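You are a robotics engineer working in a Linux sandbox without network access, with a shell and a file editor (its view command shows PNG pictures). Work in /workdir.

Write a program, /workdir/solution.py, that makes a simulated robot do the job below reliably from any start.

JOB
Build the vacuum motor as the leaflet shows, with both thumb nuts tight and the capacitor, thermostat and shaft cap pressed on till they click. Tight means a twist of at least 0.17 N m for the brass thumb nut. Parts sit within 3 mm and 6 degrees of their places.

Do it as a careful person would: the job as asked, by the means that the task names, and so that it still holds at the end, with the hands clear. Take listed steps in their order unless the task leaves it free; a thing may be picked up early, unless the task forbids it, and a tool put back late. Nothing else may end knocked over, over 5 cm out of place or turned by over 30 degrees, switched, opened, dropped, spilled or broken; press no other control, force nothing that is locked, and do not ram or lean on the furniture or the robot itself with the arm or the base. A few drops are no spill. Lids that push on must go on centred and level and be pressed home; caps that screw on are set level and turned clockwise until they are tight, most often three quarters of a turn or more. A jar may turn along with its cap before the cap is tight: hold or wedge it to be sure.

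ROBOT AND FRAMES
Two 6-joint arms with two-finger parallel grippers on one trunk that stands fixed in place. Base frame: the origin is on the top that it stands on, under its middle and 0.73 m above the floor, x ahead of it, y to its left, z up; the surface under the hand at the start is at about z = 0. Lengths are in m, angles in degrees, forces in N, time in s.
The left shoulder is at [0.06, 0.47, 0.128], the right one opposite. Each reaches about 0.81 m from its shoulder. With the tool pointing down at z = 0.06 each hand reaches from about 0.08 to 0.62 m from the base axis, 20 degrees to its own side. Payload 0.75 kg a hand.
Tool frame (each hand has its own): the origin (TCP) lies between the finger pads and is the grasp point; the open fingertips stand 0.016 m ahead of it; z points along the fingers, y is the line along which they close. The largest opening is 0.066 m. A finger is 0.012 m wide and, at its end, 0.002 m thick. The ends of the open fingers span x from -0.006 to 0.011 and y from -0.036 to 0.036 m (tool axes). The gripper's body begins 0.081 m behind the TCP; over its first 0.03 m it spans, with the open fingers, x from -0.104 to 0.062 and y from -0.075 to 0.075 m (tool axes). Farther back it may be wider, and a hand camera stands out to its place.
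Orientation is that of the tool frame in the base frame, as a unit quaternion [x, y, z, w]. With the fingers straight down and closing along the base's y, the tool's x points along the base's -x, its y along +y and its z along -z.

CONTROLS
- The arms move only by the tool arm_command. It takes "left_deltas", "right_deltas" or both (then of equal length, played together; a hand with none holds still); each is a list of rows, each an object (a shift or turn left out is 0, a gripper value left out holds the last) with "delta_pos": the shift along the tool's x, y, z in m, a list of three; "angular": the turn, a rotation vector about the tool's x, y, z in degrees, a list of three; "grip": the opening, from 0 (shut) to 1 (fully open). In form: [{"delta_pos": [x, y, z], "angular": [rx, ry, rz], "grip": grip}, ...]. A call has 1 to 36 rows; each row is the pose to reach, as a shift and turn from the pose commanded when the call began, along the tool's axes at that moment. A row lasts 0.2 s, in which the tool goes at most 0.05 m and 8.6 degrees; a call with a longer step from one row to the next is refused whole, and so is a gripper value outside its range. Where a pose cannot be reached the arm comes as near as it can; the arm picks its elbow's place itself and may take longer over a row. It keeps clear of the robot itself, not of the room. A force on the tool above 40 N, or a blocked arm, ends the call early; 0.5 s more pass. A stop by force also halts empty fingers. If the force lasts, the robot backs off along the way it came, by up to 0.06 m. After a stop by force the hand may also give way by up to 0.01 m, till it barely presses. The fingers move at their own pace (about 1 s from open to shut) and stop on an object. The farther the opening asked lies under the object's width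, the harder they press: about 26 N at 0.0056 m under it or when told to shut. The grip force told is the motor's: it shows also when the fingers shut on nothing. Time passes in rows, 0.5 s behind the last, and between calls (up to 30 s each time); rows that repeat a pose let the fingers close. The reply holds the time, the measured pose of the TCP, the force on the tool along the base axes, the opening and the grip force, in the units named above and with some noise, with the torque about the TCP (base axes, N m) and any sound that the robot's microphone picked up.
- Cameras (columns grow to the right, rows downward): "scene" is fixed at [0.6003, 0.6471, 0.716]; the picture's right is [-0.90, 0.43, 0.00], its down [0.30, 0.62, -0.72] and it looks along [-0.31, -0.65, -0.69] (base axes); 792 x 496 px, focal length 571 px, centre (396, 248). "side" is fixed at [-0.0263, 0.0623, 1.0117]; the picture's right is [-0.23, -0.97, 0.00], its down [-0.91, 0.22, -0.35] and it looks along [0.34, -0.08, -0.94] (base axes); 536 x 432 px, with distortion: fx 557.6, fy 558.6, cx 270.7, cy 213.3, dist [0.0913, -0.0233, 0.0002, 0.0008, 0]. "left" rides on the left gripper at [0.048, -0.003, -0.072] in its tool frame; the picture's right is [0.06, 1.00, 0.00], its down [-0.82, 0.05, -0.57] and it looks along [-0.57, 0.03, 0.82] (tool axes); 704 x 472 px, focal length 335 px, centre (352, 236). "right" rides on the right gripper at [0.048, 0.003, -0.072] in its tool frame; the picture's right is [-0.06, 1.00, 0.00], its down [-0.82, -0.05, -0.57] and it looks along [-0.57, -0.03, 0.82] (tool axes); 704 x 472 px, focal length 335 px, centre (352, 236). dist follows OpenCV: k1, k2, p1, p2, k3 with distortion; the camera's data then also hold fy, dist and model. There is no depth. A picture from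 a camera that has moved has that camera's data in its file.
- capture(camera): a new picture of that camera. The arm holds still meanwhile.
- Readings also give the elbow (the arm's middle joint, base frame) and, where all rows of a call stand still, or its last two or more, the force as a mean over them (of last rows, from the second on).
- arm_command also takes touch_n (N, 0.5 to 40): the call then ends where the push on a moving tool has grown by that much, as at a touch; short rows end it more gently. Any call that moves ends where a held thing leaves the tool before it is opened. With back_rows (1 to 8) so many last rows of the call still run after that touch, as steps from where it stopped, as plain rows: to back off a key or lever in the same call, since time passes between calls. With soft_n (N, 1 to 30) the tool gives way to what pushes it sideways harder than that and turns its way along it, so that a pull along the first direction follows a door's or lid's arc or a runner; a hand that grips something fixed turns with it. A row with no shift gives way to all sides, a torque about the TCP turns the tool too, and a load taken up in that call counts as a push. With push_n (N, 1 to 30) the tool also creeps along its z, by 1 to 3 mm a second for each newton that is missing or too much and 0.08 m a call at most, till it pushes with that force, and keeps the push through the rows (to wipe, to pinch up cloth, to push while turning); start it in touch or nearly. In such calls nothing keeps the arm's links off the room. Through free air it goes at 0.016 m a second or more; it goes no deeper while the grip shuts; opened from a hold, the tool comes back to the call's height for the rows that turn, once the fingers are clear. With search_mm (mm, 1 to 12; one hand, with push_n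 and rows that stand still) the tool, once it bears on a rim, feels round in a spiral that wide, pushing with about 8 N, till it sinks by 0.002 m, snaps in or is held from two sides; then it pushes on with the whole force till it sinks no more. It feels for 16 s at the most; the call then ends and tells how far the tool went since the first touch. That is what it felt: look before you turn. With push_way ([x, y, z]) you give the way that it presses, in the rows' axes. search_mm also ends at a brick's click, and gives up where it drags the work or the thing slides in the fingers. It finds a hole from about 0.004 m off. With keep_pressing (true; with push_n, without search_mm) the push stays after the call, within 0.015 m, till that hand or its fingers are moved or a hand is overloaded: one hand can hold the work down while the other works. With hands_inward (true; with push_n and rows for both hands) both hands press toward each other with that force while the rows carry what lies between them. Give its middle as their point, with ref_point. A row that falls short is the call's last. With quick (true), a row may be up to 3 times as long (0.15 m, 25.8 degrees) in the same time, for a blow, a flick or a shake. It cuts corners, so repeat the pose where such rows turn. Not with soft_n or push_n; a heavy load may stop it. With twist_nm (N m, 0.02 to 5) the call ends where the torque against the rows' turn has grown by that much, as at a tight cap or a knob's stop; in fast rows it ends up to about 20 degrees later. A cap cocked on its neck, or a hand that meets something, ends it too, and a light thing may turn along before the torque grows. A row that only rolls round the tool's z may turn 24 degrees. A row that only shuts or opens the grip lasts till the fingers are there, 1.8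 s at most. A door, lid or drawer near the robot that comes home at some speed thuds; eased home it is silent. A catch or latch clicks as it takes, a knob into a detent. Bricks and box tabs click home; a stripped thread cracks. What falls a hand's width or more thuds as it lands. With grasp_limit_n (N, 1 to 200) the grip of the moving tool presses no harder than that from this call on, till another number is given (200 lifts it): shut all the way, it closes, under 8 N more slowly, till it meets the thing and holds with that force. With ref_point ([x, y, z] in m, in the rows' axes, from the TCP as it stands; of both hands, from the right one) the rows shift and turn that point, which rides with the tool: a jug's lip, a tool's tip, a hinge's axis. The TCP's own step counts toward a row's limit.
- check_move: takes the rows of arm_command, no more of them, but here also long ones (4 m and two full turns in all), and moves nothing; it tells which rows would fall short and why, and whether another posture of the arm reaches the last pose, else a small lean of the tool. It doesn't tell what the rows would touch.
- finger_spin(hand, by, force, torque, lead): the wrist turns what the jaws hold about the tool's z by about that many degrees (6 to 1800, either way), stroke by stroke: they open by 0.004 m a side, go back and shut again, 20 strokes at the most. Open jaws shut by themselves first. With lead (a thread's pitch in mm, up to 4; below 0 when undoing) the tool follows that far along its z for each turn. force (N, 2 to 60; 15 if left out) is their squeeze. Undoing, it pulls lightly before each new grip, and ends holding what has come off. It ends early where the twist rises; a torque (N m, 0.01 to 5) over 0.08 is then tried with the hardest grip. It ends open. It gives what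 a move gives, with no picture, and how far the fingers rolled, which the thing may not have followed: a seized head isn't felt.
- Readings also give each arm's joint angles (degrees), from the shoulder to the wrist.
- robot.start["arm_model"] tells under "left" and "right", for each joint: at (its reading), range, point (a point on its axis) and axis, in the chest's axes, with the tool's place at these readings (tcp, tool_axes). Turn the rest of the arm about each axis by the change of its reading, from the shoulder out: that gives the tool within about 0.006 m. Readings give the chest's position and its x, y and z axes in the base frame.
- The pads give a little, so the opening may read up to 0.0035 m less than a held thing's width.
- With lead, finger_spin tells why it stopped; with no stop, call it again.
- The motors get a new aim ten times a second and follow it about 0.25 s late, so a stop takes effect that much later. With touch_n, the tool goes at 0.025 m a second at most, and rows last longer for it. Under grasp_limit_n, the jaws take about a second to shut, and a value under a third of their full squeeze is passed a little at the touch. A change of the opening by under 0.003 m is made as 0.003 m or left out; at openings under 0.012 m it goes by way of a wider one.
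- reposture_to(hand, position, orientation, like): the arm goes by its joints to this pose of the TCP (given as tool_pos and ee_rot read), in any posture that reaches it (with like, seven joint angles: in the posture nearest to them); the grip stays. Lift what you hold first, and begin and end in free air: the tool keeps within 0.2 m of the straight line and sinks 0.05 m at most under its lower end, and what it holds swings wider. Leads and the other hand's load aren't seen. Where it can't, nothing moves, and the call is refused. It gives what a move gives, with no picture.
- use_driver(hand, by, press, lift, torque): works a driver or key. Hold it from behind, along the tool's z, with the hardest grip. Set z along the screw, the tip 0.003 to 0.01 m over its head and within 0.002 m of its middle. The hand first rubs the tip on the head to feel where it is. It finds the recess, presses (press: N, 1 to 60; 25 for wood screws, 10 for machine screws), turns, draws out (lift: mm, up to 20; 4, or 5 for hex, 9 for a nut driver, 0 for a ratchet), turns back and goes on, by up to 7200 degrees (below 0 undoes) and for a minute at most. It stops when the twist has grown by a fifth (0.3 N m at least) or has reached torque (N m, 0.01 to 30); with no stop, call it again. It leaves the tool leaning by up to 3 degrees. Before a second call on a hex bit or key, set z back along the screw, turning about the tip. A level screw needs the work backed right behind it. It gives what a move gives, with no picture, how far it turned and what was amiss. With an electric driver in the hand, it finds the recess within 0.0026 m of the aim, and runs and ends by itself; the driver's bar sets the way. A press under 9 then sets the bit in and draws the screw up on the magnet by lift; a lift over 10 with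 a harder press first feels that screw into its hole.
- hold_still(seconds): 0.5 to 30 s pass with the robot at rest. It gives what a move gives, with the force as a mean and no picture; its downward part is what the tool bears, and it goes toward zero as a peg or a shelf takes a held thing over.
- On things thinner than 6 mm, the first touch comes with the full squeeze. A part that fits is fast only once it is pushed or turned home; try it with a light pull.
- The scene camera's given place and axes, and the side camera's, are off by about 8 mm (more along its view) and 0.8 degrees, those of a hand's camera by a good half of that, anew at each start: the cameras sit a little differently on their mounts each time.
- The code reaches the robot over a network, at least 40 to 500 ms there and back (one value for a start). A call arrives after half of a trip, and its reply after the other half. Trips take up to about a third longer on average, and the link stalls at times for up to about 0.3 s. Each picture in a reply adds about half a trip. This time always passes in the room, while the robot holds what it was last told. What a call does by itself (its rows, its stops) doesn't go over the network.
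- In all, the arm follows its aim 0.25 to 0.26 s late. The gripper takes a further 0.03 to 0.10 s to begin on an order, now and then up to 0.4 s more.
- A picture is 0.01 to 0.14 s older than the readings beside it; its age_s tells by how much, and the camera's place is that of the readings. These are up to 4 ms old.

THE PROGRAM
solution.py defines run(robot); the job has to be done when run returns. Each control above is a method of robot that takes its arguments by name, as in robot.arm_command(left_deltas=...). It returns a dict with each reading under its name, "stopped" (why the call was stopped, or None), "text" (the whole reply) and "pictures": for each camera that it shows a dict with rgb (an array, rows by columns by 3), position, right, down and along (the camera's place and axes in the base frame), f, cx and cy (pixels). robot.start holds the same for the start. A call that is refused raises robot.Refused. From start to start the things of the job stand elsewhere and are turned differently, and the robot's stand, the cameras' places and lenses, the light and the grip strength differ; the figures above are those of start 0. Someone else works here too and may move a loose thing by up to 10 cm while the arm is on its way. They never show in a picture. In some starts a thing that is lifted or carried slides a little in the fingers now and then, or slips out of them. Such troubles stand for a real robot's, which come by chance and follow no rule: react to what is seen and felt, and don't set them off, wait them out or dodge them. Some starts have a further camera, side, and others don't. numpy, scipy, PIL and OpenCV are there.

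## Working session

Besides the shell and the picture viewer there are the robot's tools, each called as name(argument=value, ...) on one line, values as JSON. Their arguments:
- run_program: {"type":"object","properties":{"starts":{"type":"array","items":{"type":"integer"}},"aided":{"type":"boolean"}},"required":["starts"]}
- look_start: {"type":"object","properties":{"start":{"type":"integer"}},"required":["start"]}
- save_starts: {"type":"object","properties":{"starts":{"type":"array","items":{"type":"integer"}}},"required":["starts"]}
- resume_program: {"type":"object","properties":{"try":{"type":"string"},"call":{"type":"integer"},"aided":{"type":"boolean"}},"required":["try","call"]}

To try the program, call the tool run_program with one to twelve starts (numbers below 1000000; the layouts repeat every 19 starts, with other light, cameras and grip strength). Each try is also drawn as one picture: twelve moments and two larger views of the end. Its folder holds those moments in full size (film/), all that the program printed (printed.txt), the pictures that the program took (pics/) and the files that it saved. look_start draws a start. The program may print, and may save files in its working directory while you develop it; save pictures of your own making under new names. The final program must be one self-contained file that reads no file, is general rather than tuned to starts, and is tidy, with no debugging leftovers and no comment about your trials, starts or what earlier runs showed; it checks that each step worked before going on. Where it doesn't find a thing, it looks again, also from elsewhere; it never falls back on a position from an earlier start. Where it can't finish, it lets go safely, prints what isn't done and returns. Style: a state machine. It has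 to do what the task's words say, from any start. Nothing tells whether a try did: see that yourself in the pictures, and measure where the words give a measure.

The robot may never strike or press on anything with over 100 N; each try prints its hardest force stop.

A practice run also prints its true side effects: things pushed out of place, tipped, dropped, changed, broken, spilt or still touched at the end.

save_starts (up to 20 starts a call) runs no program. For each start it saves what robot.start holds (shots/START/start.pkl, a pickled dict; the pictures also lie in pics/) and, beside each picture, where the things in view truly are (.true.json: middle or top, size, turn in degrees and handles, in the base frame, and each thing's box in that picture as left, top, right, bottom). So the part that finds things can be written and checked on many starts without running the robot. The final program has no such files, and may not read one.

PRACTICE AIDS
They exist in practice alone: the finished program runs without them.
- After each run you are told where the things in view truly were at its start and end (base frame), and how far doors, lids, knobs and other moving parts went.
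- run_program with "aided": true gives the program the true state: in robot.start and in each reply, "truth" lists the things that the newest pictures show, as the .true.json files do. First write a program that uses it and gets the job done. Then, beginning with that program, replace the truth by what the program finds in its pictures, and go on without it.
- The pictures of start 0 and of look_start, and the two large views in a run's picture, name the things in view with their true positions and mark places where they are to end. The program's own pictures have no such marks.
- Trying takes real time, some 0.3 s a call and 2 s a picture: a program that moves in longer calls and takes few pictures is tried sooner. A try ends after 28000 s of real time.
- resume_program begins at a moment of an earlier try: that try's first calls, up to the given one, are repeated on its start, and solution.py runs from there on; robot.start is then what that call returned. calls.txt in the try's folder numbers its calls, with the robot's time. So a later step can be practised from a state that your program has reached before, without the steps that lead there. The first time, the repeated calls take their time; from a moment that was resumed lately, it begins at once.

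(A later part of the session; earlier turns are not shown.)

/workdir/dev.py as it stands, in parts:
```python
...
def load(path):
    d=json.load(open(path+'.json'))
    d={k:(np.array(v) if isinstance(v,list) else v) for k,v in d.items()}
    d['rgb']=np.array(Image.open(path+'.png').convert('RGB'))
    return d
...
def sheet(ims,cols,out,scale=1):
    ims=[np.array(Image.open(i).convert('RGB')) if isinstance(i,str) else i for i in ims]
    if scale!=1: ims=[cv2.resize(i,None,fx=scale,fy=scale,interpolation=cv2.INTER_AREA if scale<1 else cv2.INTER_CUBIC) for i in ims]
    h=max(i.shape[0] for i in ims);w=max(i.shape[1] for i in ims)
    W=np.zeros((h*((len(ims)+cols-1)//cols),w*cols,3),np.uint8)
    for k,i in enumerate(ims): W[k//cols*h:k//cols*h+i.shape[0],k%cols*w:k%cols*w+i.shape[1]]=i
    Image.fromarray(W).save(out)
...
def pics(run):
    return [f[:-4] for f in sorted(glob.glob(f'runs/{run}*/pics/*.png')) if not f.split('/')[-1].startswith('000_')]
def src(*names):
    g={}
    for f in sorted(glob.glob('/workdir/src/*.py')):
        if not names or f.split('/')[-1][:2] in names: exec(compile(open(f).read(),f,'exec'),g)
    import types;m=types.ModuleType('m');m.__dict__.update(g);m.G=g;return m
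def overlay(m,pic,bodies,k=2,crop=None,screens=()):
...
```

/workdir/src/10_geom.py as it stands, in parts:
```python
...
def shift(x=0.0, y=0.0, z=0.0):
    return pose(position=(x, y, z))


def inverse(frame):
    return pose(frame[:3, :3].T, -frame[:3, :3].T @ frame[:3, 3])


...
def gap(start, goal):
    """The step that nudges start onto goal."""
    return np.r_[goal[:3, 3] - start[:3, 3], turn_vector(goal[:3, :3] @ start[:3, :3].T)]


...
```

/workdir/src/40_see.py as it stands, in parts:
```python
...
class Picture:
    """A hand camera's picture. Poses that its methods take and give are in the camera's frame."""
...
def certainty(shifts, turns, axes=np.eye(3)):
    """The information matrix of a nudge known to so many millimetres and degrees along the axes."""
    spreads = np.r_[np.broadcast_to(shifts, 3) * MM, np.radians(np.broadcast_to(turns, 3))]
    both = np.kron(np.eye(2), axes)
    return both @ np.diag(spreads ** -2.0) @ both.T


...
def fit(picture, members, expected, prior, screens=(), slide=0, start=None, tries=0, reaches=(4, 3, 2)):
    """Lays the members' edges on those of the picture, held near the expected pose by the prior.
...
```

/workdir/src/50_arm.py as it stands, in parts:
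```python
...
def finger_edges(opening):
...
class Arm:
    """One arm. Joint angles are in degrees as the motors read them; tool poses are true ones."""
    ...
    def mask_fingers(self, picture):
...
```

```bash
cd /workdir && cat src/50_arm.py exp.py dev.py meas.py
```

```text
# ---------------------------------------------------------------- the hand's shape, in its tool frame

OPENING = 0.066
TIP = np.array([2.5, 0, 16]) * MM
FINGER_SECTIONS = [(16, -2.5, 7.5, 0, 2), (-25, -17.5, 21, 4, 22), (-47, -27, 33, 6, 27), (-75, -17, 26, 8, 27)]


def corners(xs, ys, zs):
    return np.array([(x, y, z) for x in xs for y in ys for z in zs], float) * MM


FINGER = [np.vstack([corners((x0, x1), (y0, y1), [z]) for z, x0, x1, y0, y1 in FINGER_SECTIONS[i:i + 2]]) for i in range(3)]
BODY = [corners((-17, 26), (-77, 77), (-103, -73)), corners((25, 64), (-10, 10), (-92, -71)),
        corners((-36, 28), (-28, 28), (-150, -80)), corners((-36, 36), (-36, 36), (-235, -150)),
        np.vstack([corners([x], (-27, 27), [z]) for x, z in
                   ((-98, -101), (-114, -130), (-70, -148), (-52, -116), (-30, -115), (-30, -140))])]
FINGER_PLANES = ConvexHull(np.vstack(FINGER)).equations
BODY_PLANES = [ConvexHull(piece).equations for piece in BODY]


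def finger_points(points, opening):
    return [(points + [0, opening / 2, 0]) * [1, side, 1] for side in SIDES]


def hand_corners(opening):
    return np.vstack(BODY + finger_points(np.vstack(FINGER), opening))


def hand_distances(points, opening):
    """How far points (tool frame) lie outside the fingers and outside the gripper's body."""
    def outside(planes, where):
        return (where @ planes[:, :3].T + planes[:, 3]).max(-1)

    folded = np.stack([points[..., 0], abs(points[..., 1]) - opening / 2, points[..., 2]], -1)
    return outside(FINGER_PLANES, folded), np.min([outside(planes, points) for planes in BODY_PLANES], 0)


def finger_edges(opening):
    lines = []
    for side in SIDES:
        def at(x, y, z):
            return x, side * (opening / MM / 2 + y), z
        lines += [(at(-2.3, -0.3, 16), at(7.4, -0.3, 16)), (at(-2.3, -0.3, 16), at(-19.8, 4.6, -32.5)),
                  (at(7.4, 1.7, 16), at(14, 15.8, -16.5))]
    return Wire(*lines)


def tool_axes(lean, towards, roll=0):
    """The fingers point down, leant towards a heading; with no roll the camera is under the hand."""
    return about(Z, towards) @ about(Y, 180 - lean) @ about(Z, roll)


# ---------------------------------------------------------------- the arms

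class Trouble(Exception):
    """A step went wrong in a way that a new look may mend."""


class Arm:
    """One arm. Joint angles are in degrees as the motors read them; tool poses are true ones."""

    LOWEST = np.array([-165, -95, 25, -150, 14, -168.0])
    HIGHEST = np.array([165, 66, 168, 150, 121, 168.0])
    SAG = np.array([0, -0.85, -0.5, 0, 0.1, 0])
    FRICTION = np.array([0.2, 0.65, 0.45, 0.15, 0.25, 0.25])
    ERROR_SPREAD = np.r_[0.8, 0.8, 1.0, 1.5, 2.5, 1.5, [0.7] * 4, [1.0] * 3, [0.4] * 3]

    def __init__(self, robot, name):
        self.robot, self.name = robot, name
        model = robot.start["arm_model"][name]
        points = np.array(model["point"])
        upper = points[3] - points[1]
        self.shoulder = np.round(points[1] + robot.start["chest position"], 3)
        self.side = np.sign(self.shoulder[1])
        self.lengths = np.linalg.norm([upper, points[5] - points[3], model["tcp"] - points[5]], axis=1)
        self.bend = model["at"][3] - angle_between(upper, points[5] - points[3])
        self.errors = np.zeros(len(self.ERROR_SPREAD))
        self.friction = self.FRICTION.copy()
        self.read(robot.start)
        self.lose_aim()
        self.nominal_mount = inverse(self.forward(self.joints)) @ Picture(robot.start["pictures"][name]).read
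        self.mount = self.nominal_mount

    def forward(self, joints):
        waist, shoulder, elbow, twist, pitch, roll = joints
        base = about(Z, waist)
        fore = base @ about(Y, shoulder + elbow)
        axes = fore @ about(Z, twist) @ about(Y, pitch) @ about(Z, roll)
        links = np.array([(base @ about(Y, shoulder + self.bend))[:, 2], fore[:, 2], axes[:, 2]])
        return pose(axes, self.shoulder + self.lengths @ links)

    def backward(self, frames):
        """Joint angles for one pose or many; a pose beyond reach gives an elbow below its limit."""
        upper, fore, hand = self.lengths
        wrist = frames[..., :3, 3] - hand * frames[..., :3, 2] - self.shoulder
        reach = np.linalg.norm(wrist, axis=-1)
        waist, slant = np.arctan2(wrist[..., 1], wrist[..., 0]), np.arccos(wrist[..., 2] / reach)
        back = np.arccos(np.clip((upper ** 2 + reach ** 2 - fore ** 2) / (2 * upper * reach), -1, 1))
        ahead = np.arccos(np.clip((fore ** 2 + reach ** 2 - upper ** 2) / (2 * fore * reach), -1, 1))
        arm = Rotation.from_euler("ZY", np.stack([waist, slant + ahead], -1)).as_matrix()
        rest = np.swapaxes(arm, -1, -2) @ frames[..., :3, :3]
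        angles = [waist, slant - back, back + ahead, np.arctan2(rest[..., 1, 2], rest[..., 0, 2]),
                  np.arccos(np.clip(rest[..., 2, 2], -1, 1)), np.arctan2(rest[..., 2, 1], -rest[..., 2, 0])]
        return np.degrees(np.stack(angles, -1)) + [0, -self.bend, self.bend, 0, 0, 0]

    def spare(self, joints):
        """How many degrees the joints stay inside their limits."""
        return np.minimum(joints - self.LOWEST, self.HIGHEST - joints).min(-1)

    def tool_at(self, joints, errors=None):
        """The true pose: the joints have offsets and give under gravity, and the hand sits a little askew."""
        errors = self.errors if errors is None else errors
        upper, fore = np.sin(np.radians([joints[1] + self.bend, joints[1] + joints[2]]))
        hand = math.sin(math.radians(joints[1] + joints[2] + joints[4]))
        give = [0, errors[6] * upper + errors[7] * fore, errors[8] * fore, 0, errors[9] * hand, 0]
        return self.forward(joints + errors[:6] + give) @ pose(turn(np.radians(errors[13:])), errors[10:13] * MM)

    def joints_for(self, tool):
        joints = self.backward(tool)
        for _ in range(3):
            joints = self.backward(tool @ inverse(self.tool_at(joints)) @ self.forward(joints))
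        return joints

    def reaches(self, tool, margin=0.0):
        return self.spare(self.joints_for(tool)) > margin

    @property
    def tool(self):
        return self.tool_at(self.joints)

    def read(self, reply):
        axes = Rotation.from_quat(reply[f"{self.name}_ee_rot"]).as_matrix()
        self.joints = self.backward(pose(axes, reply[f"{self.name}_tool_pos"]))
        self.width = reply[f"{self.name}_width"]
        self.reply = reply

    def lose_aim(self):
        """After a stop the commanded pose is not known: it is taken to lie where the joints rest."""
        self.sag, self.last_way = self.SAG.copy(), np.zeros(6)
        self.aim = self.joints + self.sag

    def send(self, aims, grip=None, **options):
        """Plays joint aims as rows; returns False if the call was cut short."""
        for first in range(0, len(aims), 36):
            back = inverse(self.forward(self.aim))
            rows = []
            for aim in aims[first:first + 36]:
                step = back @ self.forward(aim)
                rows.append({"delta_pos": step[:3, 3].tolist(), "angular": np.degrees(turn_vector(step[:3, :3])).tolist()})
                if grip is not None:
                    rows[-1]["grip"] = float(np.clip(grip / OPENING, 0, 1))
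            self.read(self.robot.arm_command(**{f"{self.name}_deltas": rows}, **options))
            self.aim = aim
            if self.reply["stopped"] or "out of reach" in self.reply["text"]:
                self.lose_aim()
                return False
        return True

    def rows_between(self, start, end, pace):
        samples = [self.forward(start + share * (end - start)) for share in np.linspace(0, 1, 9)]
        steps = np.array([gap(a, b) for a, b in zip(samples, samples[1:])])
        shifts, turns = (8 * np.linalg.norm(part, axis=1).max() for part in (steps[:, :3], steps[:, 3:]))
        count = math.ceil(max(shifts / pace, math.degrees(turns) / 7.8, abs(end - start).max() / 14, 1))
        return [start + (end - start) * (row + 1) / count for row in range(count)]

    def follow(self, path, pace=0.04, grip=None, free=True, **options):
        """Goes through joint readings, aiming past each by what sag and friction will hold back."""
        aims, aim, at, way = [], self.aim, self.joints, np.zeros(6)
        for joints in path:
            way = np.where(abs(joints - at) > 0.025, np.sign(joints - at), 0)
            lead = self.sag + way * self.friction
            if abs(joints - at).max() > 1.5 and abs(at + lead - aim).max() > 0.3:
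                aims += self.rows_between(aim, at + lead, 0.04)
                aim = at + lead
            aims += self.rows_between(aim, joints + lead, pace if abs(joints - at).max() > 1.5 else 0.04)
            aim, before, at = joints + lead, at, joints
        start = self.joints
        whole = self.send(aims + [aim], grip, **options)
        if whole and free:
            self.learn(way, self.joints - before, abs(at - start).max() > 4)
        return whole

    def learn(self, way, moved, far):
        """Updates sag and friction from where the joints came to rest."""
        excess = self.aim - self.joints - self.sag - way * self.friction
        went = way * moved > 0.04
        excess = np.where(went | (way * excess > 0), excess, 0) * (1.0 if far else 0.7)
        share = np.where((way == -self.last_way) & (not far), 0.5, 0)
        self.sag = np.clip(self.sag + (1 - share) * excess, self.SAG - 2.5, self.SAG + 2.5)
        self.friction = np.clip(self.friction + share * way * excess, 0.3 * self.FRICTION, 2.5 * self.FRICTION)
        self.last_way = np.where(went, way, self.last_way * (not far))

    def line(self, goal):
        """Joint readings along the straight way to a pose."""
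        start = self.tool
        step = gap(start, goal)
        count = math.ceil(max(np.linalg.norm(step[:3]) / 0.015, np.linalg.norm(step[3:]) / 0.1, 1))
        path = [self.joints_for(nudge(start, step * (k + 1) / count)) for k in range(count)]
        if min(self.spare(joints) for joints in path) < -6 or abs(np.diff([self.joints] + path, axis=0)).max() > 40:
            raise Trouble("the way is out of reach")
        return path

    def glide(self, goal, **options):
        return self.follow(self.line(goal), **options)

    def grip(self, opening, **options):
        self.send([self.aim], opening, **options)

    def look(self):
        picture = Picture(self.robot.capture(camera=self.name)["pictures"][self.name])
        self.joints = self.backward(picture.read @ inverse(self.nominal_mount))
        picture.joints = self.joints
        return picture

    def mask_fingers(self, picture):
        for piece in FINGER:
            for points in finger_points(piece, self.width):
                pixels = picture.project(apply(inverse(self.mount), points))
                cv2.fillConvexPoly(picture.free, cv2.convexHull(np.round(pixels).astype(np.int32)), 0)
        picture.free = cv2.erode(picture.free, np.ones((7, 7), np.uint8))
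        return picture


import pickle
def run(robot):
    arms=[Arm(robot,n) for n in('left','right')];log=[]
    def shot(a,tag):
        p=a.look();log.append((a.name,tag,a.joints,a.width))
    for a in arms[::-1]:
        s=a.side
        a.follow([a.joints_for(pose(tool_axes(10,-s*30),(.28,s*.3,.25))),a.joints_for(pose(tool_axes(0,0),(.25,s*.42,.25)))])
    for a in arms:
        s=a.side
        for (x,y,z,lean,to) in[(.24,.42,.22,-10,0),(.37,.40,.22,-5,0),(.37,.2,.23,0,0),(.33,.07,.23,5,0),(.22,.05,.23,0,0),(.11,.06,.22,0,0),(.11,.24,.22,-5,0),(.24,.24,.22,-10,0)]:
            T=pose(tool_axes(lean,to),(x,s*y,z))
            print(a.name,x,y,a.spare(a.joints_for(T)))
            if not a.follow([a.joints_for(T)]): print(a.reply['text'])
            shot(a,'survey')
        a.grip(.033);shot(a,'half')
        a.follow([a.joints_for(pose(tool_axes(0,0),(.25,s*.42,.25)))],grip=.066)
    pickle.dump(log,open('log.pkl','wb'))
import json, numpy as np, cv2
from PIL import Image
from scipy.spatial.transform import Rotation as Rot
np.set_printoptions(precision=4,suppress=True,linewidth=200)
def load(path):
    d=json.load(open(path+'.json'))
    d={k:(np.array(v) if isinstance(v,list) else v) for k,v in d.items()}
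    d['rgb']=np.array(Image.open(path+'.png').convert('RGB'))
    return d
def ray(p,u,v):
    d=p['along']+p['right']*(u-p['cx'])/p['f']+p['down']*(v-p['cy'])/p['f']
    return p['position'],d/np.linalg.norm(d)
def tri(rays):
    A=0;b=0
    for o,d in rays:
        M=np.eye(3)-np.outer(d,d);A=A+M;b=b+M@o
    return np.linalg.solve(A,b)
def sheet(ims,cols,out,scale=1):
    ims=[np.array(Image.open(i).convert('RGB')) if isinstance(i,str) else i for i in ims]
    if scale!=1: ims=[cv2.resize(i,None,fx=scale,fy=scale,interpolation=cv2.INTER_AREA if scale<1 else cv2.INTER_CUBIC) for i in ims]
    h=max(i.shape[0] for i in ims);w=max(i.shape[1] for i in ims)
    W=np.zeros((h*((len(ims)+cols-1)//cols),w*cols,3),np.uint8)
    for k,i in enumerate(ims): W[k//cols*h:k//cols*h+i.shape[0],k%cols*w:k%cols*w+i.shape[1]]=i
    Image.fromarray(W).save(out)
import glob
def pics(run):
    return [f[:-4] for f in sorted(glob.glob(f'runs/{run}*/pics/*.png')) if not f.split('/')[-1].startswith('000_')]
def src(*names):
    g={}
    for f in sorted(glob.glob('/workdir/src/*.py')):
        if not names or f.split('/')[-1][:2] in names: exec(compile(open(f).read(),f,'exec'),g)
    import types;m=types.ModuleType('m');m.__dict__.update(g);m.G=g;return m
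def overlay(m,pic,bodies,k=2,crop=None,screens=()):
    im=cv2.resize(pic.rgb,None,fx=k,fy=k,interpolation=cv2.INTER_CUBIC);allp=[]
    for j,(mem,fr) in enumerate(bodies):
        P,T=m.visible_edges(pic,mem,fr,screens,limit=3000)
        uv=pic.project(m.apply(fr,P));allp.append(uv)
        for u,v in (uv+.5)*k-.5:
            if abs(u)<1e4 and abs(v)<1e4: cv2.circle(im,(int(round(u*16)),int(round(v*16))),10,[(255,0,255),(0,255,255),(255,255,0),(0,0,255)][j%4],-1,cv2.LINE_AA,4)
    if crop:
        uv=allp[0];c=(uv.min(0)+uv.max(0))/2*k;x0=int(np.clip(c[0]-crop/2,0,im.shape[1]-crop));y0=int(np.clip(c[1]-crop/2,0,max(0,im.shape[0]-crop)))
        im=im[y0:y0+crop,x0:x0+crop]
    return im
from dev import *
def campose(p):
    T=np.eye(4);T[:3,:3]=Rot.from_matrix(np.c_[p['right'],p['down'],p['along']]).as_matrix();T[:3,3]=p['position'];return T
def rect(p,T,half,res=8,z=0):
    "rectify picture p on the plane z of frame T (cam frame), half-size in mm"
    n=int(2*half*res);g=(np.arange(n)+.5)/res-half
    P=np.stack([*np.meshgrid(g,-g),np.full((n,n),z)],-1)*.001
    Q=P@T[:3,:3].T+T[:3,3]
    u=Q[...,0]/Q[...,2]*p['f']+p['cx']-.5;v=Q[...,1]/Q[...,2]*p['f']+p['cy']-.5
    im=cv2.remap(p['rgb'],u.astype('f'),v.astype('f'),cv2.INTER_CUBIC)
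    o=im.copy()
    for k in range(-int(half//10)*10,int(half)+1,10):
        c=int((k+half)*res);cv2.line(o,(c,0),(c,n),(255,255,0) if k==0 else (0,255,255),1);cv2.line(o,(0,c),(n,c),(255,255,0) if k==0 else (0,255,255),1)
    return cv2.addWeighted(im,.7,o,.3,0)
from scipy.spatial import cKDTree
def fitdims(m,build,par,free,obs,iters=6,reaches=None,verbose=True,pri=3.):
    """obs: list of dict(pic,frame,expected,prior,[arg],[screens]); build(par,arg)->members"""
    par=dict(par);par0=dict(par)
    for it in range(iters):
        reach=(reaches or [4,3,3,2,2,1.5,1.5,1.5])[it]
        cache={}
        def B(k,arg):
            if (k,arg) not in cache:
                q=dict(par)
                if k: q[k]+=0.1
                cache[k,arg]=build(q,arg)
            return cache[k,arg]
        A=np.eye(len(free))/pri**2;b=np.array([par0[k]-par[k] for k in free])/pri**2;sc=[]
        for o in obs:
            arg=o.get('arg');mem=B(None,arg)
            f=m.fit(o['pic'],mem,o['expected'],o['prior'],o.get('screens',()),start=o['frame'],reaches=(reach,reach));o['frame']=fr=f.frame;sc.append(f.score)
            P,T=m.visible_edges(o['pic'],mem,fr,o.get('screens',()),limit=1500)
            pull,w,rate=m.edge_pulls(o['pic'],P,T,fr,reach)
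            w=w/(1+(pull/(.5*reach))**2)**2
            J=[]
            for k in free:
                Q=[];U=[]
                for sh,pl in B(k,arg):
                    e,t=sh.outline(m.inverse(fr@pl)[:3,3]);Q.append(m.apply(pl,e));U.append(t@pl[:3,:3].T)
                Q=np.vstack(Q);U=np.vstack(U)
                d,j=cKDTree(np.c_[Q,.003*abs(U)]).query(np.c_[P,.003*abs(T)])
                D=Q[j]-P;D-=U[j]*(D*U[j]).sum(1,keepdims=True);D[np.linalg.norm(D,axis=1)>.00025]=0
                J.append(((D@fr[:3,:3].T)*rate[:,:3]).sum(1)/.1)
            J=np.array(J).T
            Hp=rate.T@(rate*w[:,None])+o['prior']*2;Hx=J.T@(rate*w[:,None]);gp=rate.T@(w*pull)+2*o['prior']@m.gap(fr,o['expected'])
            A+=J.T@(J*w[:,None])-Hx@np.linalg.solve(Hp,Hx.T);b+=J.T@(w*pull)-Hx@np.linalg.solve(Hp,gp)
        d=np.linalg.solve(A,b)*1.3
        for k,v in zip(free,d): par[k]+=v
    sd=np.sqrt(np.diag(np.linalg.inv(A)))
    if verbose: print('score %.3f'%np.mean(sc),' '.join(f'{k}={par[k]:.2f}({s:.2f})' for k,s in zip(free,sd)))
    return par
def runlog(run):
    import pickle
    F=pics(run);L=pickle.load(open(glob.glob(f'runs/{run}*/log.pkl')[0],'rb'))
    caps=[i for i,l in enumerate(L) if l['tag'].startswith('cap')]
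    return F,[L[i-1] for i in caps]
def quickmask(pic):
    g=cv2.GaussianBlur(pic.rgb.astype('f'),(0,0),1.5)
    M=np.zeros((472,704),np.uint8)
    for poly in([(262,135),(262,190),(150,472),(0,472),(0,170)],[(440,135),(440,190),(560,472),(704,472),(704,170)]):
        cv2.fillPoly(M,[np.array(poly)],1)
    d=((g.max(2)<95)&(np.ptp(g,axis=2)<16)&(M>0)).astype('uint8')
    d=cv2.morphologyEx(d,cv2.MORPH_OPEN,np.ones((9,9)))
    pic.free=1-cv2.dilate(d,np.ones((9,9)))
    return pic
```

```bash
cd /workdir && ls runs start0/pics shots/0 shots/0/* && python3 -c "
from dev import *
sheet(['start0/pics/000_scene.png','start0/pics/000_side.png','start0/pics/000_left.png','start0/pics/000_right.png'],2,'v/a.png')
" && cat shots/0/pics/000_scene.true.json | head -c 1800
```

```text
shots/0/start.pkl

runs:
002_start0
003_start0
004_start0
005_start1
006_start0
006_start1

shots/0:
pics
start.pkl

shots/0/pics:
000_left.json
000_left.png
000_left.true.json
000_right.json
000_right.png
000_right.true.json
000_scene.json
000_scene.png
000_scene.true.json
000_side.json
000_side.png
000_side.true.json

start0/pics:
000_left.json
000_left.png
000_right.json
000_right.png
000_scene.json
000_scene.png
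000_side.json
000_side.png
{"time_s": 0.0, "things": [{"name": "motor housing", "centre": [0.32, -0.01, 0.092], "size": [0.132, 0.132, 0.159], "yaw": -90.0, "tilt": 0, "foot_top_z": [0.012, 0.171], "box": [339, 174, 416, 285]}, {"name": "ball bearing", "centre": [0.201, 0.069, 0.006], "size": [0.026, 0.026, 0.012], "yaw": 59.0, "tilt": 0, "foot_top_z": [0.0, 0.012], "box": [452, 263, 467, 278]}, {"name": "ball bearing", "centre": [0.335, -0.269, 0.018], "size": [0.026, 0.026, 0.012], "yaw": -4.0, "tilt": 0, "foot_top_z": [0.012, 0.024], "box": [311, 173, 325, 185]}, {"name": "long steel spacer", "centre": [0.164, 0.183, 0.016], "size": [0.016, 0.016, 0.032], "yaw": -170.0, "tilt": 0, "foot_top_z": [0.0, 0.032], "box": [509, 294, 522, 315]}, {"name": "short nylon spacer", "centre": [0.385, -0.265, 0.022], "size": [0.016, 0.016, 0.019], "yaw": 82.0, "tilt": 0, "foot_top_z": [0.012, 0.031], "box": [290, 179, 299, 191]}, {"name": "long steel spacer", "centre": [0.225, 0.331, 0.028], "size": [0.016, 0.016, 0.032], "yaw": 29.0, "tilt": 0, "foot_top_z": [0.012, 0.044], "box": [533, 375, 549, 397]}, {"name": "short nylon spacer", "centre": [0.205, -0.022, 0.008], "size": [0.016, 0.016, 0.019], "yaw": 90.0, "tilt": 90, "foot_top_z": [-0.002, 0.018], "box": [426, 233, 439, 243]}, {"name": "field coil", "centre": [0.38, 0.355, 0.03], "size": [0.092, 0.056, 0.036], "yaw": -152.0, "tilt": 0, "foot_top_z": [0.012, 0.048], "box": [424, 411, 483, 483]}, {"name": "armature", "centre": [0.347, 0.14, 0.03], "size": [0.037, 0.037, 0.16], "yaw": 137.0, "tilt": 90, "foot_top_z": [0.008, 0.052], "box": [383, 281, 420, 362]}, {"name": "brush plate", "centre": [0.46, 0.205, 0.029], "size": [0.094, 0.104, 0.034], "yaw": -90.0, "tilt": 0, "foot_top_z": [0.012, 0.046], "box": [312, 349, 387, 412]},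 {"name": "carbon brush", 
```

View /workdir/v/a.png

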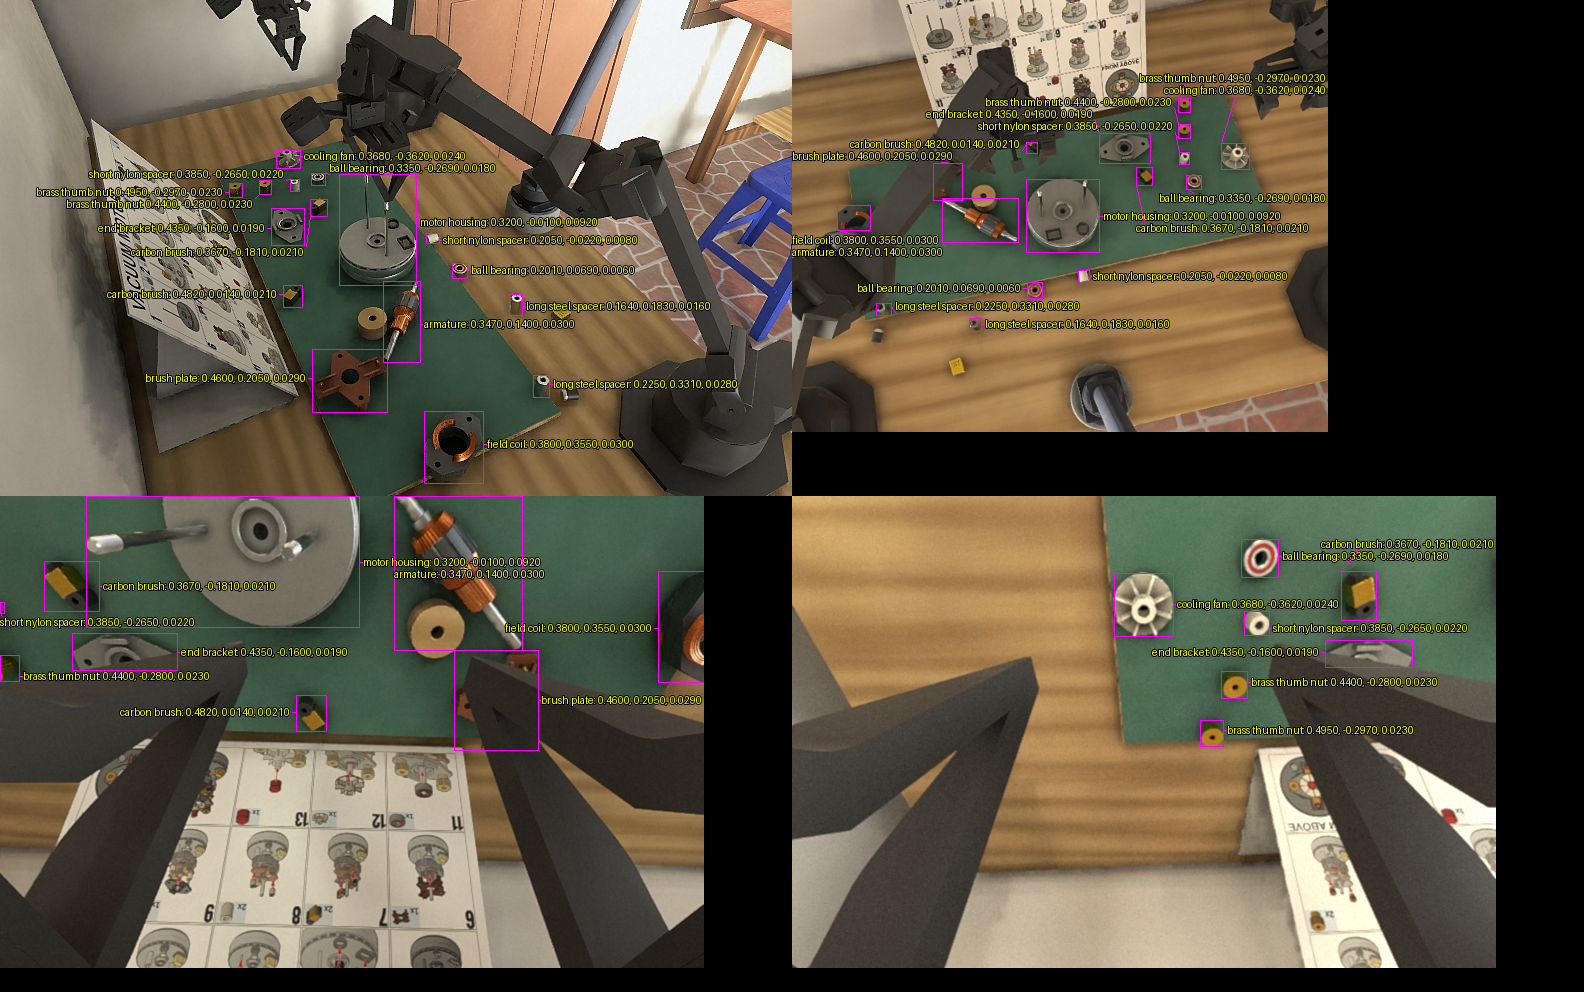

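```bash
cd /workdir && cat t5.py | head -70; python3 - <<'E'
import pickle,numpy as np
for s in range(19):
    d=pickle.load(open(f'shots/{s}/start.pkl','rb'))
    print(s,np.round(d['left_tool_pos'],3),np.round(d['right_tool_pos'],3),list(d['pictures']))
print([k for k in d])
E
```

```text
from meas import *
import pickle,kin
from scipy.optimize import least_squares
m=src();C=pickle.load(open('cal1.pkl','rb'))
def tool(r,h): return m.pose(Rot.from_quat(r[h+'_ee_rot']).as_matrix(),r[h+'_tool_pos'])
for h,rg in(('left',range(0,46)),('right',range(46,92))):
    O=[C[i] for i in rg if C[i]['score']>.62]
    M=np.mean([m.inverse(tool(o['log']['r'],h))@o['read'] for o in O],0);M[:3,:3]=Rot.from_matrix(M[:3,:3]).as_matrix()
    Q=[]
    for o in O:
        T=o['read']@m.inverse(M);o['q']=kin.ik(h,T[:3,3],T[:3,:3]);o['qc']=kin.ik(h,*o['log']['cmd'][h])
    for k,o in enumerate(O):
        g=m.gap(o['read']@m.inverse(M),o['true']@m.inverse(M))
        if k>20 and h=='left' or k>36: print(k,np.round(o['q']),np.round(g[:3]*1000,1),np.round(np.degrees(g[3:]),2),round(o['score'],2),np.round(o['qc']-o['q'],1))
    def pred(x,o):
        q=o['q'];s=lambda a:np.sin(np.radians(a))
        p,R=kin.fk(h,q+x[:6]+np.array([0,x[12]*s(q[1]+11)+x[13]*s(q[1]+q[2]),x[14]*s(q[1]+q[2]),0,x[15]*s(q[1]+q[2]+q[4]),0]))
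        return m.pose(R,p)@M@m.pose(m.turn(np.radians(x[9:12])),x[6:9]*.001)
    def res(x,raw=False):
        r=[m.gap(pred(x,o)@m.inverse(M),o['true']@m.inverse(M)) for o in O]
        r=np.array(r)*[1000,1000,1000,57.3,57.3,57.3]
        if raw: return r
        return np.r_[(r/[1,1,1,.3,.3,.3]).ravel(),x/np.r_[[2]*6,[4]*3,[.5]*3,[1]*4]]
    s=least_squares(res,np.zeros(16),loss='soft_l1');print(h,np.round(s.x,2));r=res(s.x,True);print(r[:22].std(0),r[22:].std(0))
0 [0.348 0.056 0.239] [ 0.344 -0.364  0.241] ['scene', 'right', 'left', 'side']
1 [0.288 0.015 0.239] [ 0.325 -0.263  0.291] ['scene', 'right', 'left', 'side']
2 [0.324 0.139 0.276] [ 0.32  -0.147  0.239] ['scene', 'right', 'left', 'side']
3 [0.312 0.165 0.24 ] [ 0.317 -0.155  0.24 ] ['scene', 'right', 'left', 'side']
4 [0.288 0.015 0.239] [ 0.285 -0.306  0.323] ['scene', 'right', 'left', 'side']
5 [0.327 0.132 0.239] [ 0.3   -0.187  0.268] ['scene', 'right', 'left', 'side']
6 [0.384 0.297 0.24 ] [ 0.288 -0.027  0.239] ['scene', 'right', 'left', 'side']
7 [0.351 0.043 0.242] [ 0.334 -0.354  0.302] ['scene', 'right', 'left', 'side']
8 [0.348 0.061 0.239] [ 0.371 -0.293  0.266] ['scene', 'right', 'left', 'side']
9 [0.317 0.154 0.24 ] [ 0.316 -0.157  0.268] ['scene', 'right', 'left', 'side']
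10 [0.338 0.099 0.24 ] [ 0.312 -0.166  0.241] ['scene', 'right', 'left', 'side']
11 [0.348 0.059 0.238] [ 0.319 -0.27   0.298] ['scene', 'right', 'left', 'side']
12 [0.288 0.006 0.238] [ 0.299 -0.292  0.323] ['scene', 'right', 'left', 'side']
13 [0.274 0.09  0.282] [ 0.302 -0.183  0.24 ] ['scene', 'right', 'left', 'side']
14 [0.349 0.05  0.24 ] [ 0.301 -0.183  0.262] ['scene', 'right', 'left', 'side']
15 [0.339 0.094 0.24 ] [ 0.35  -0.228  0.242] ['scene', 'right', 'left', 'side']
16 [0.342 0.083 0.24 ] [ 0.315 -0.158  0.241] ['scene', 'right', 'left', 'side']
17 [0.348 0.057 0.238] [ 0.294 -0.197  0.294] ['scene', 'right', 'left', 'side']
18 [0.334 0.114 0.27 ] [ 0.315 -0.16   0.293] ['scene', 'right', 'left', 'side']
['stopped', 'text', 't', 'left_tool_pos', 'left_ee_rot', 'left_contact_force', 'left_moment', 'left_width', 'left_finger_force', 'left_joint angles', 'left_elbow', 'right_tool_pos', 'right_ee_rot', 'right_contact_force', 'right_moment', 'right_width', 'right_finger_force', 'right_joint angles', 'right_elbow', 'chest position', 'chest axes', 'pictures', 'arm_model']
```

```bash
cd /workdir && python3 - <<'E'
from dev import *
import pickle
m=src()
class R: pass
r=R();r.start=pickle.load(open('shots/1/start.pkl','rb'))
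F=pics('006_start1');L=pickle.load(open('runs/006_start1/log.pkl','rb'))
out=[]
for n in('left','right'):
    a=m.Arm(r,n)
    D=[load(f) for f,l in zip(F,L) if l[0]==n and l[1]=='survey']
    d=dict(D[0]);d['rgb']=np.percentile([x['rgb'] for x in D],70,axis=0).astype('uint8')
    p=m.Picture(d);mem=[(m.finger_edges(a.width),np.eye(4))]
    ex=m.inverse(a.mount@m.shift()) 
    for dz in(-4,0,4):
        f=m.fit(p,mem,ex,m.certainty(3,.4),slide=25,start=m.shift(z=dz*.001)@ex)
        print(n,dz,f.score,(m.inverse(f.frame)[:3,3]-a.mount[:3,3])*1000,np.degrees(m.gap(a.mount,m.inverse(f.frame))[3:]))
    a.mount=m.inverse(f.frame);a.mask_fingers(p)
    im=overlay(m,p,[(mem,f.frame)],1);im[p.free==0]=im[p.free==0]*.7+np.array([70,0,0]);out.append(im)
sheet(out,2,'v/a.png')
E
```

```text
left -4 0.6026203829641786 [0.0007 2.5584 3.4605] [ 0.1533 -0.0936 -0.0234]
left 0 0.47142990887916847 [ 1.6589  6.0188 -0.8463] [ 0.118  -0.0168 -0.0829]
left 4 0.901716945632487 [ 3.5235  5.1111 -4.6941] [ 0.141  -0.069   0.0494]
right -4 0.9016371400303255 [-5.6911 -1.1663  1.0307] [ 0.1694 -0.0835  0.3013]
right 0 0.5057861227010416 [-3.9226 -0.3484 -3.1475] [ 0.0148 -0.0558 -0.0567]
right 4 0.4777998430918106 [-2.2974  0.8469 -6.9964] [ 0.0453 -0.1144 -0.1496]
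```

View /workdir/v/a.png

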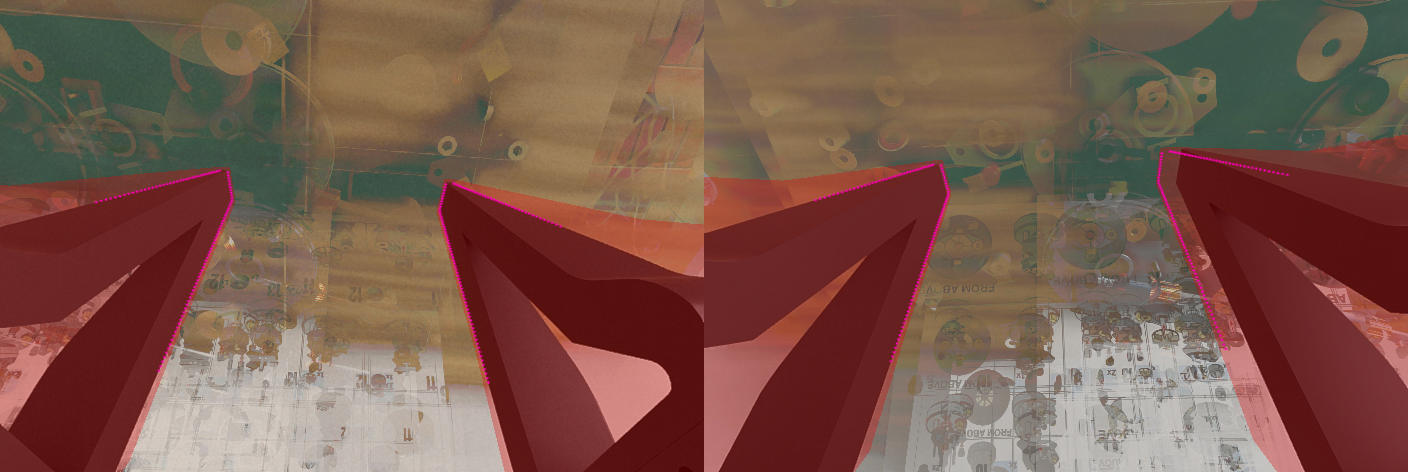

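```bash
cd /workdir && python3 - <<'E'
from dev import *
F=pics('006_start0')
sheet([F[i]+'.png' for i in (5,6,4,0)],2,'v/a.png')
E
```

```text
(no output)
```

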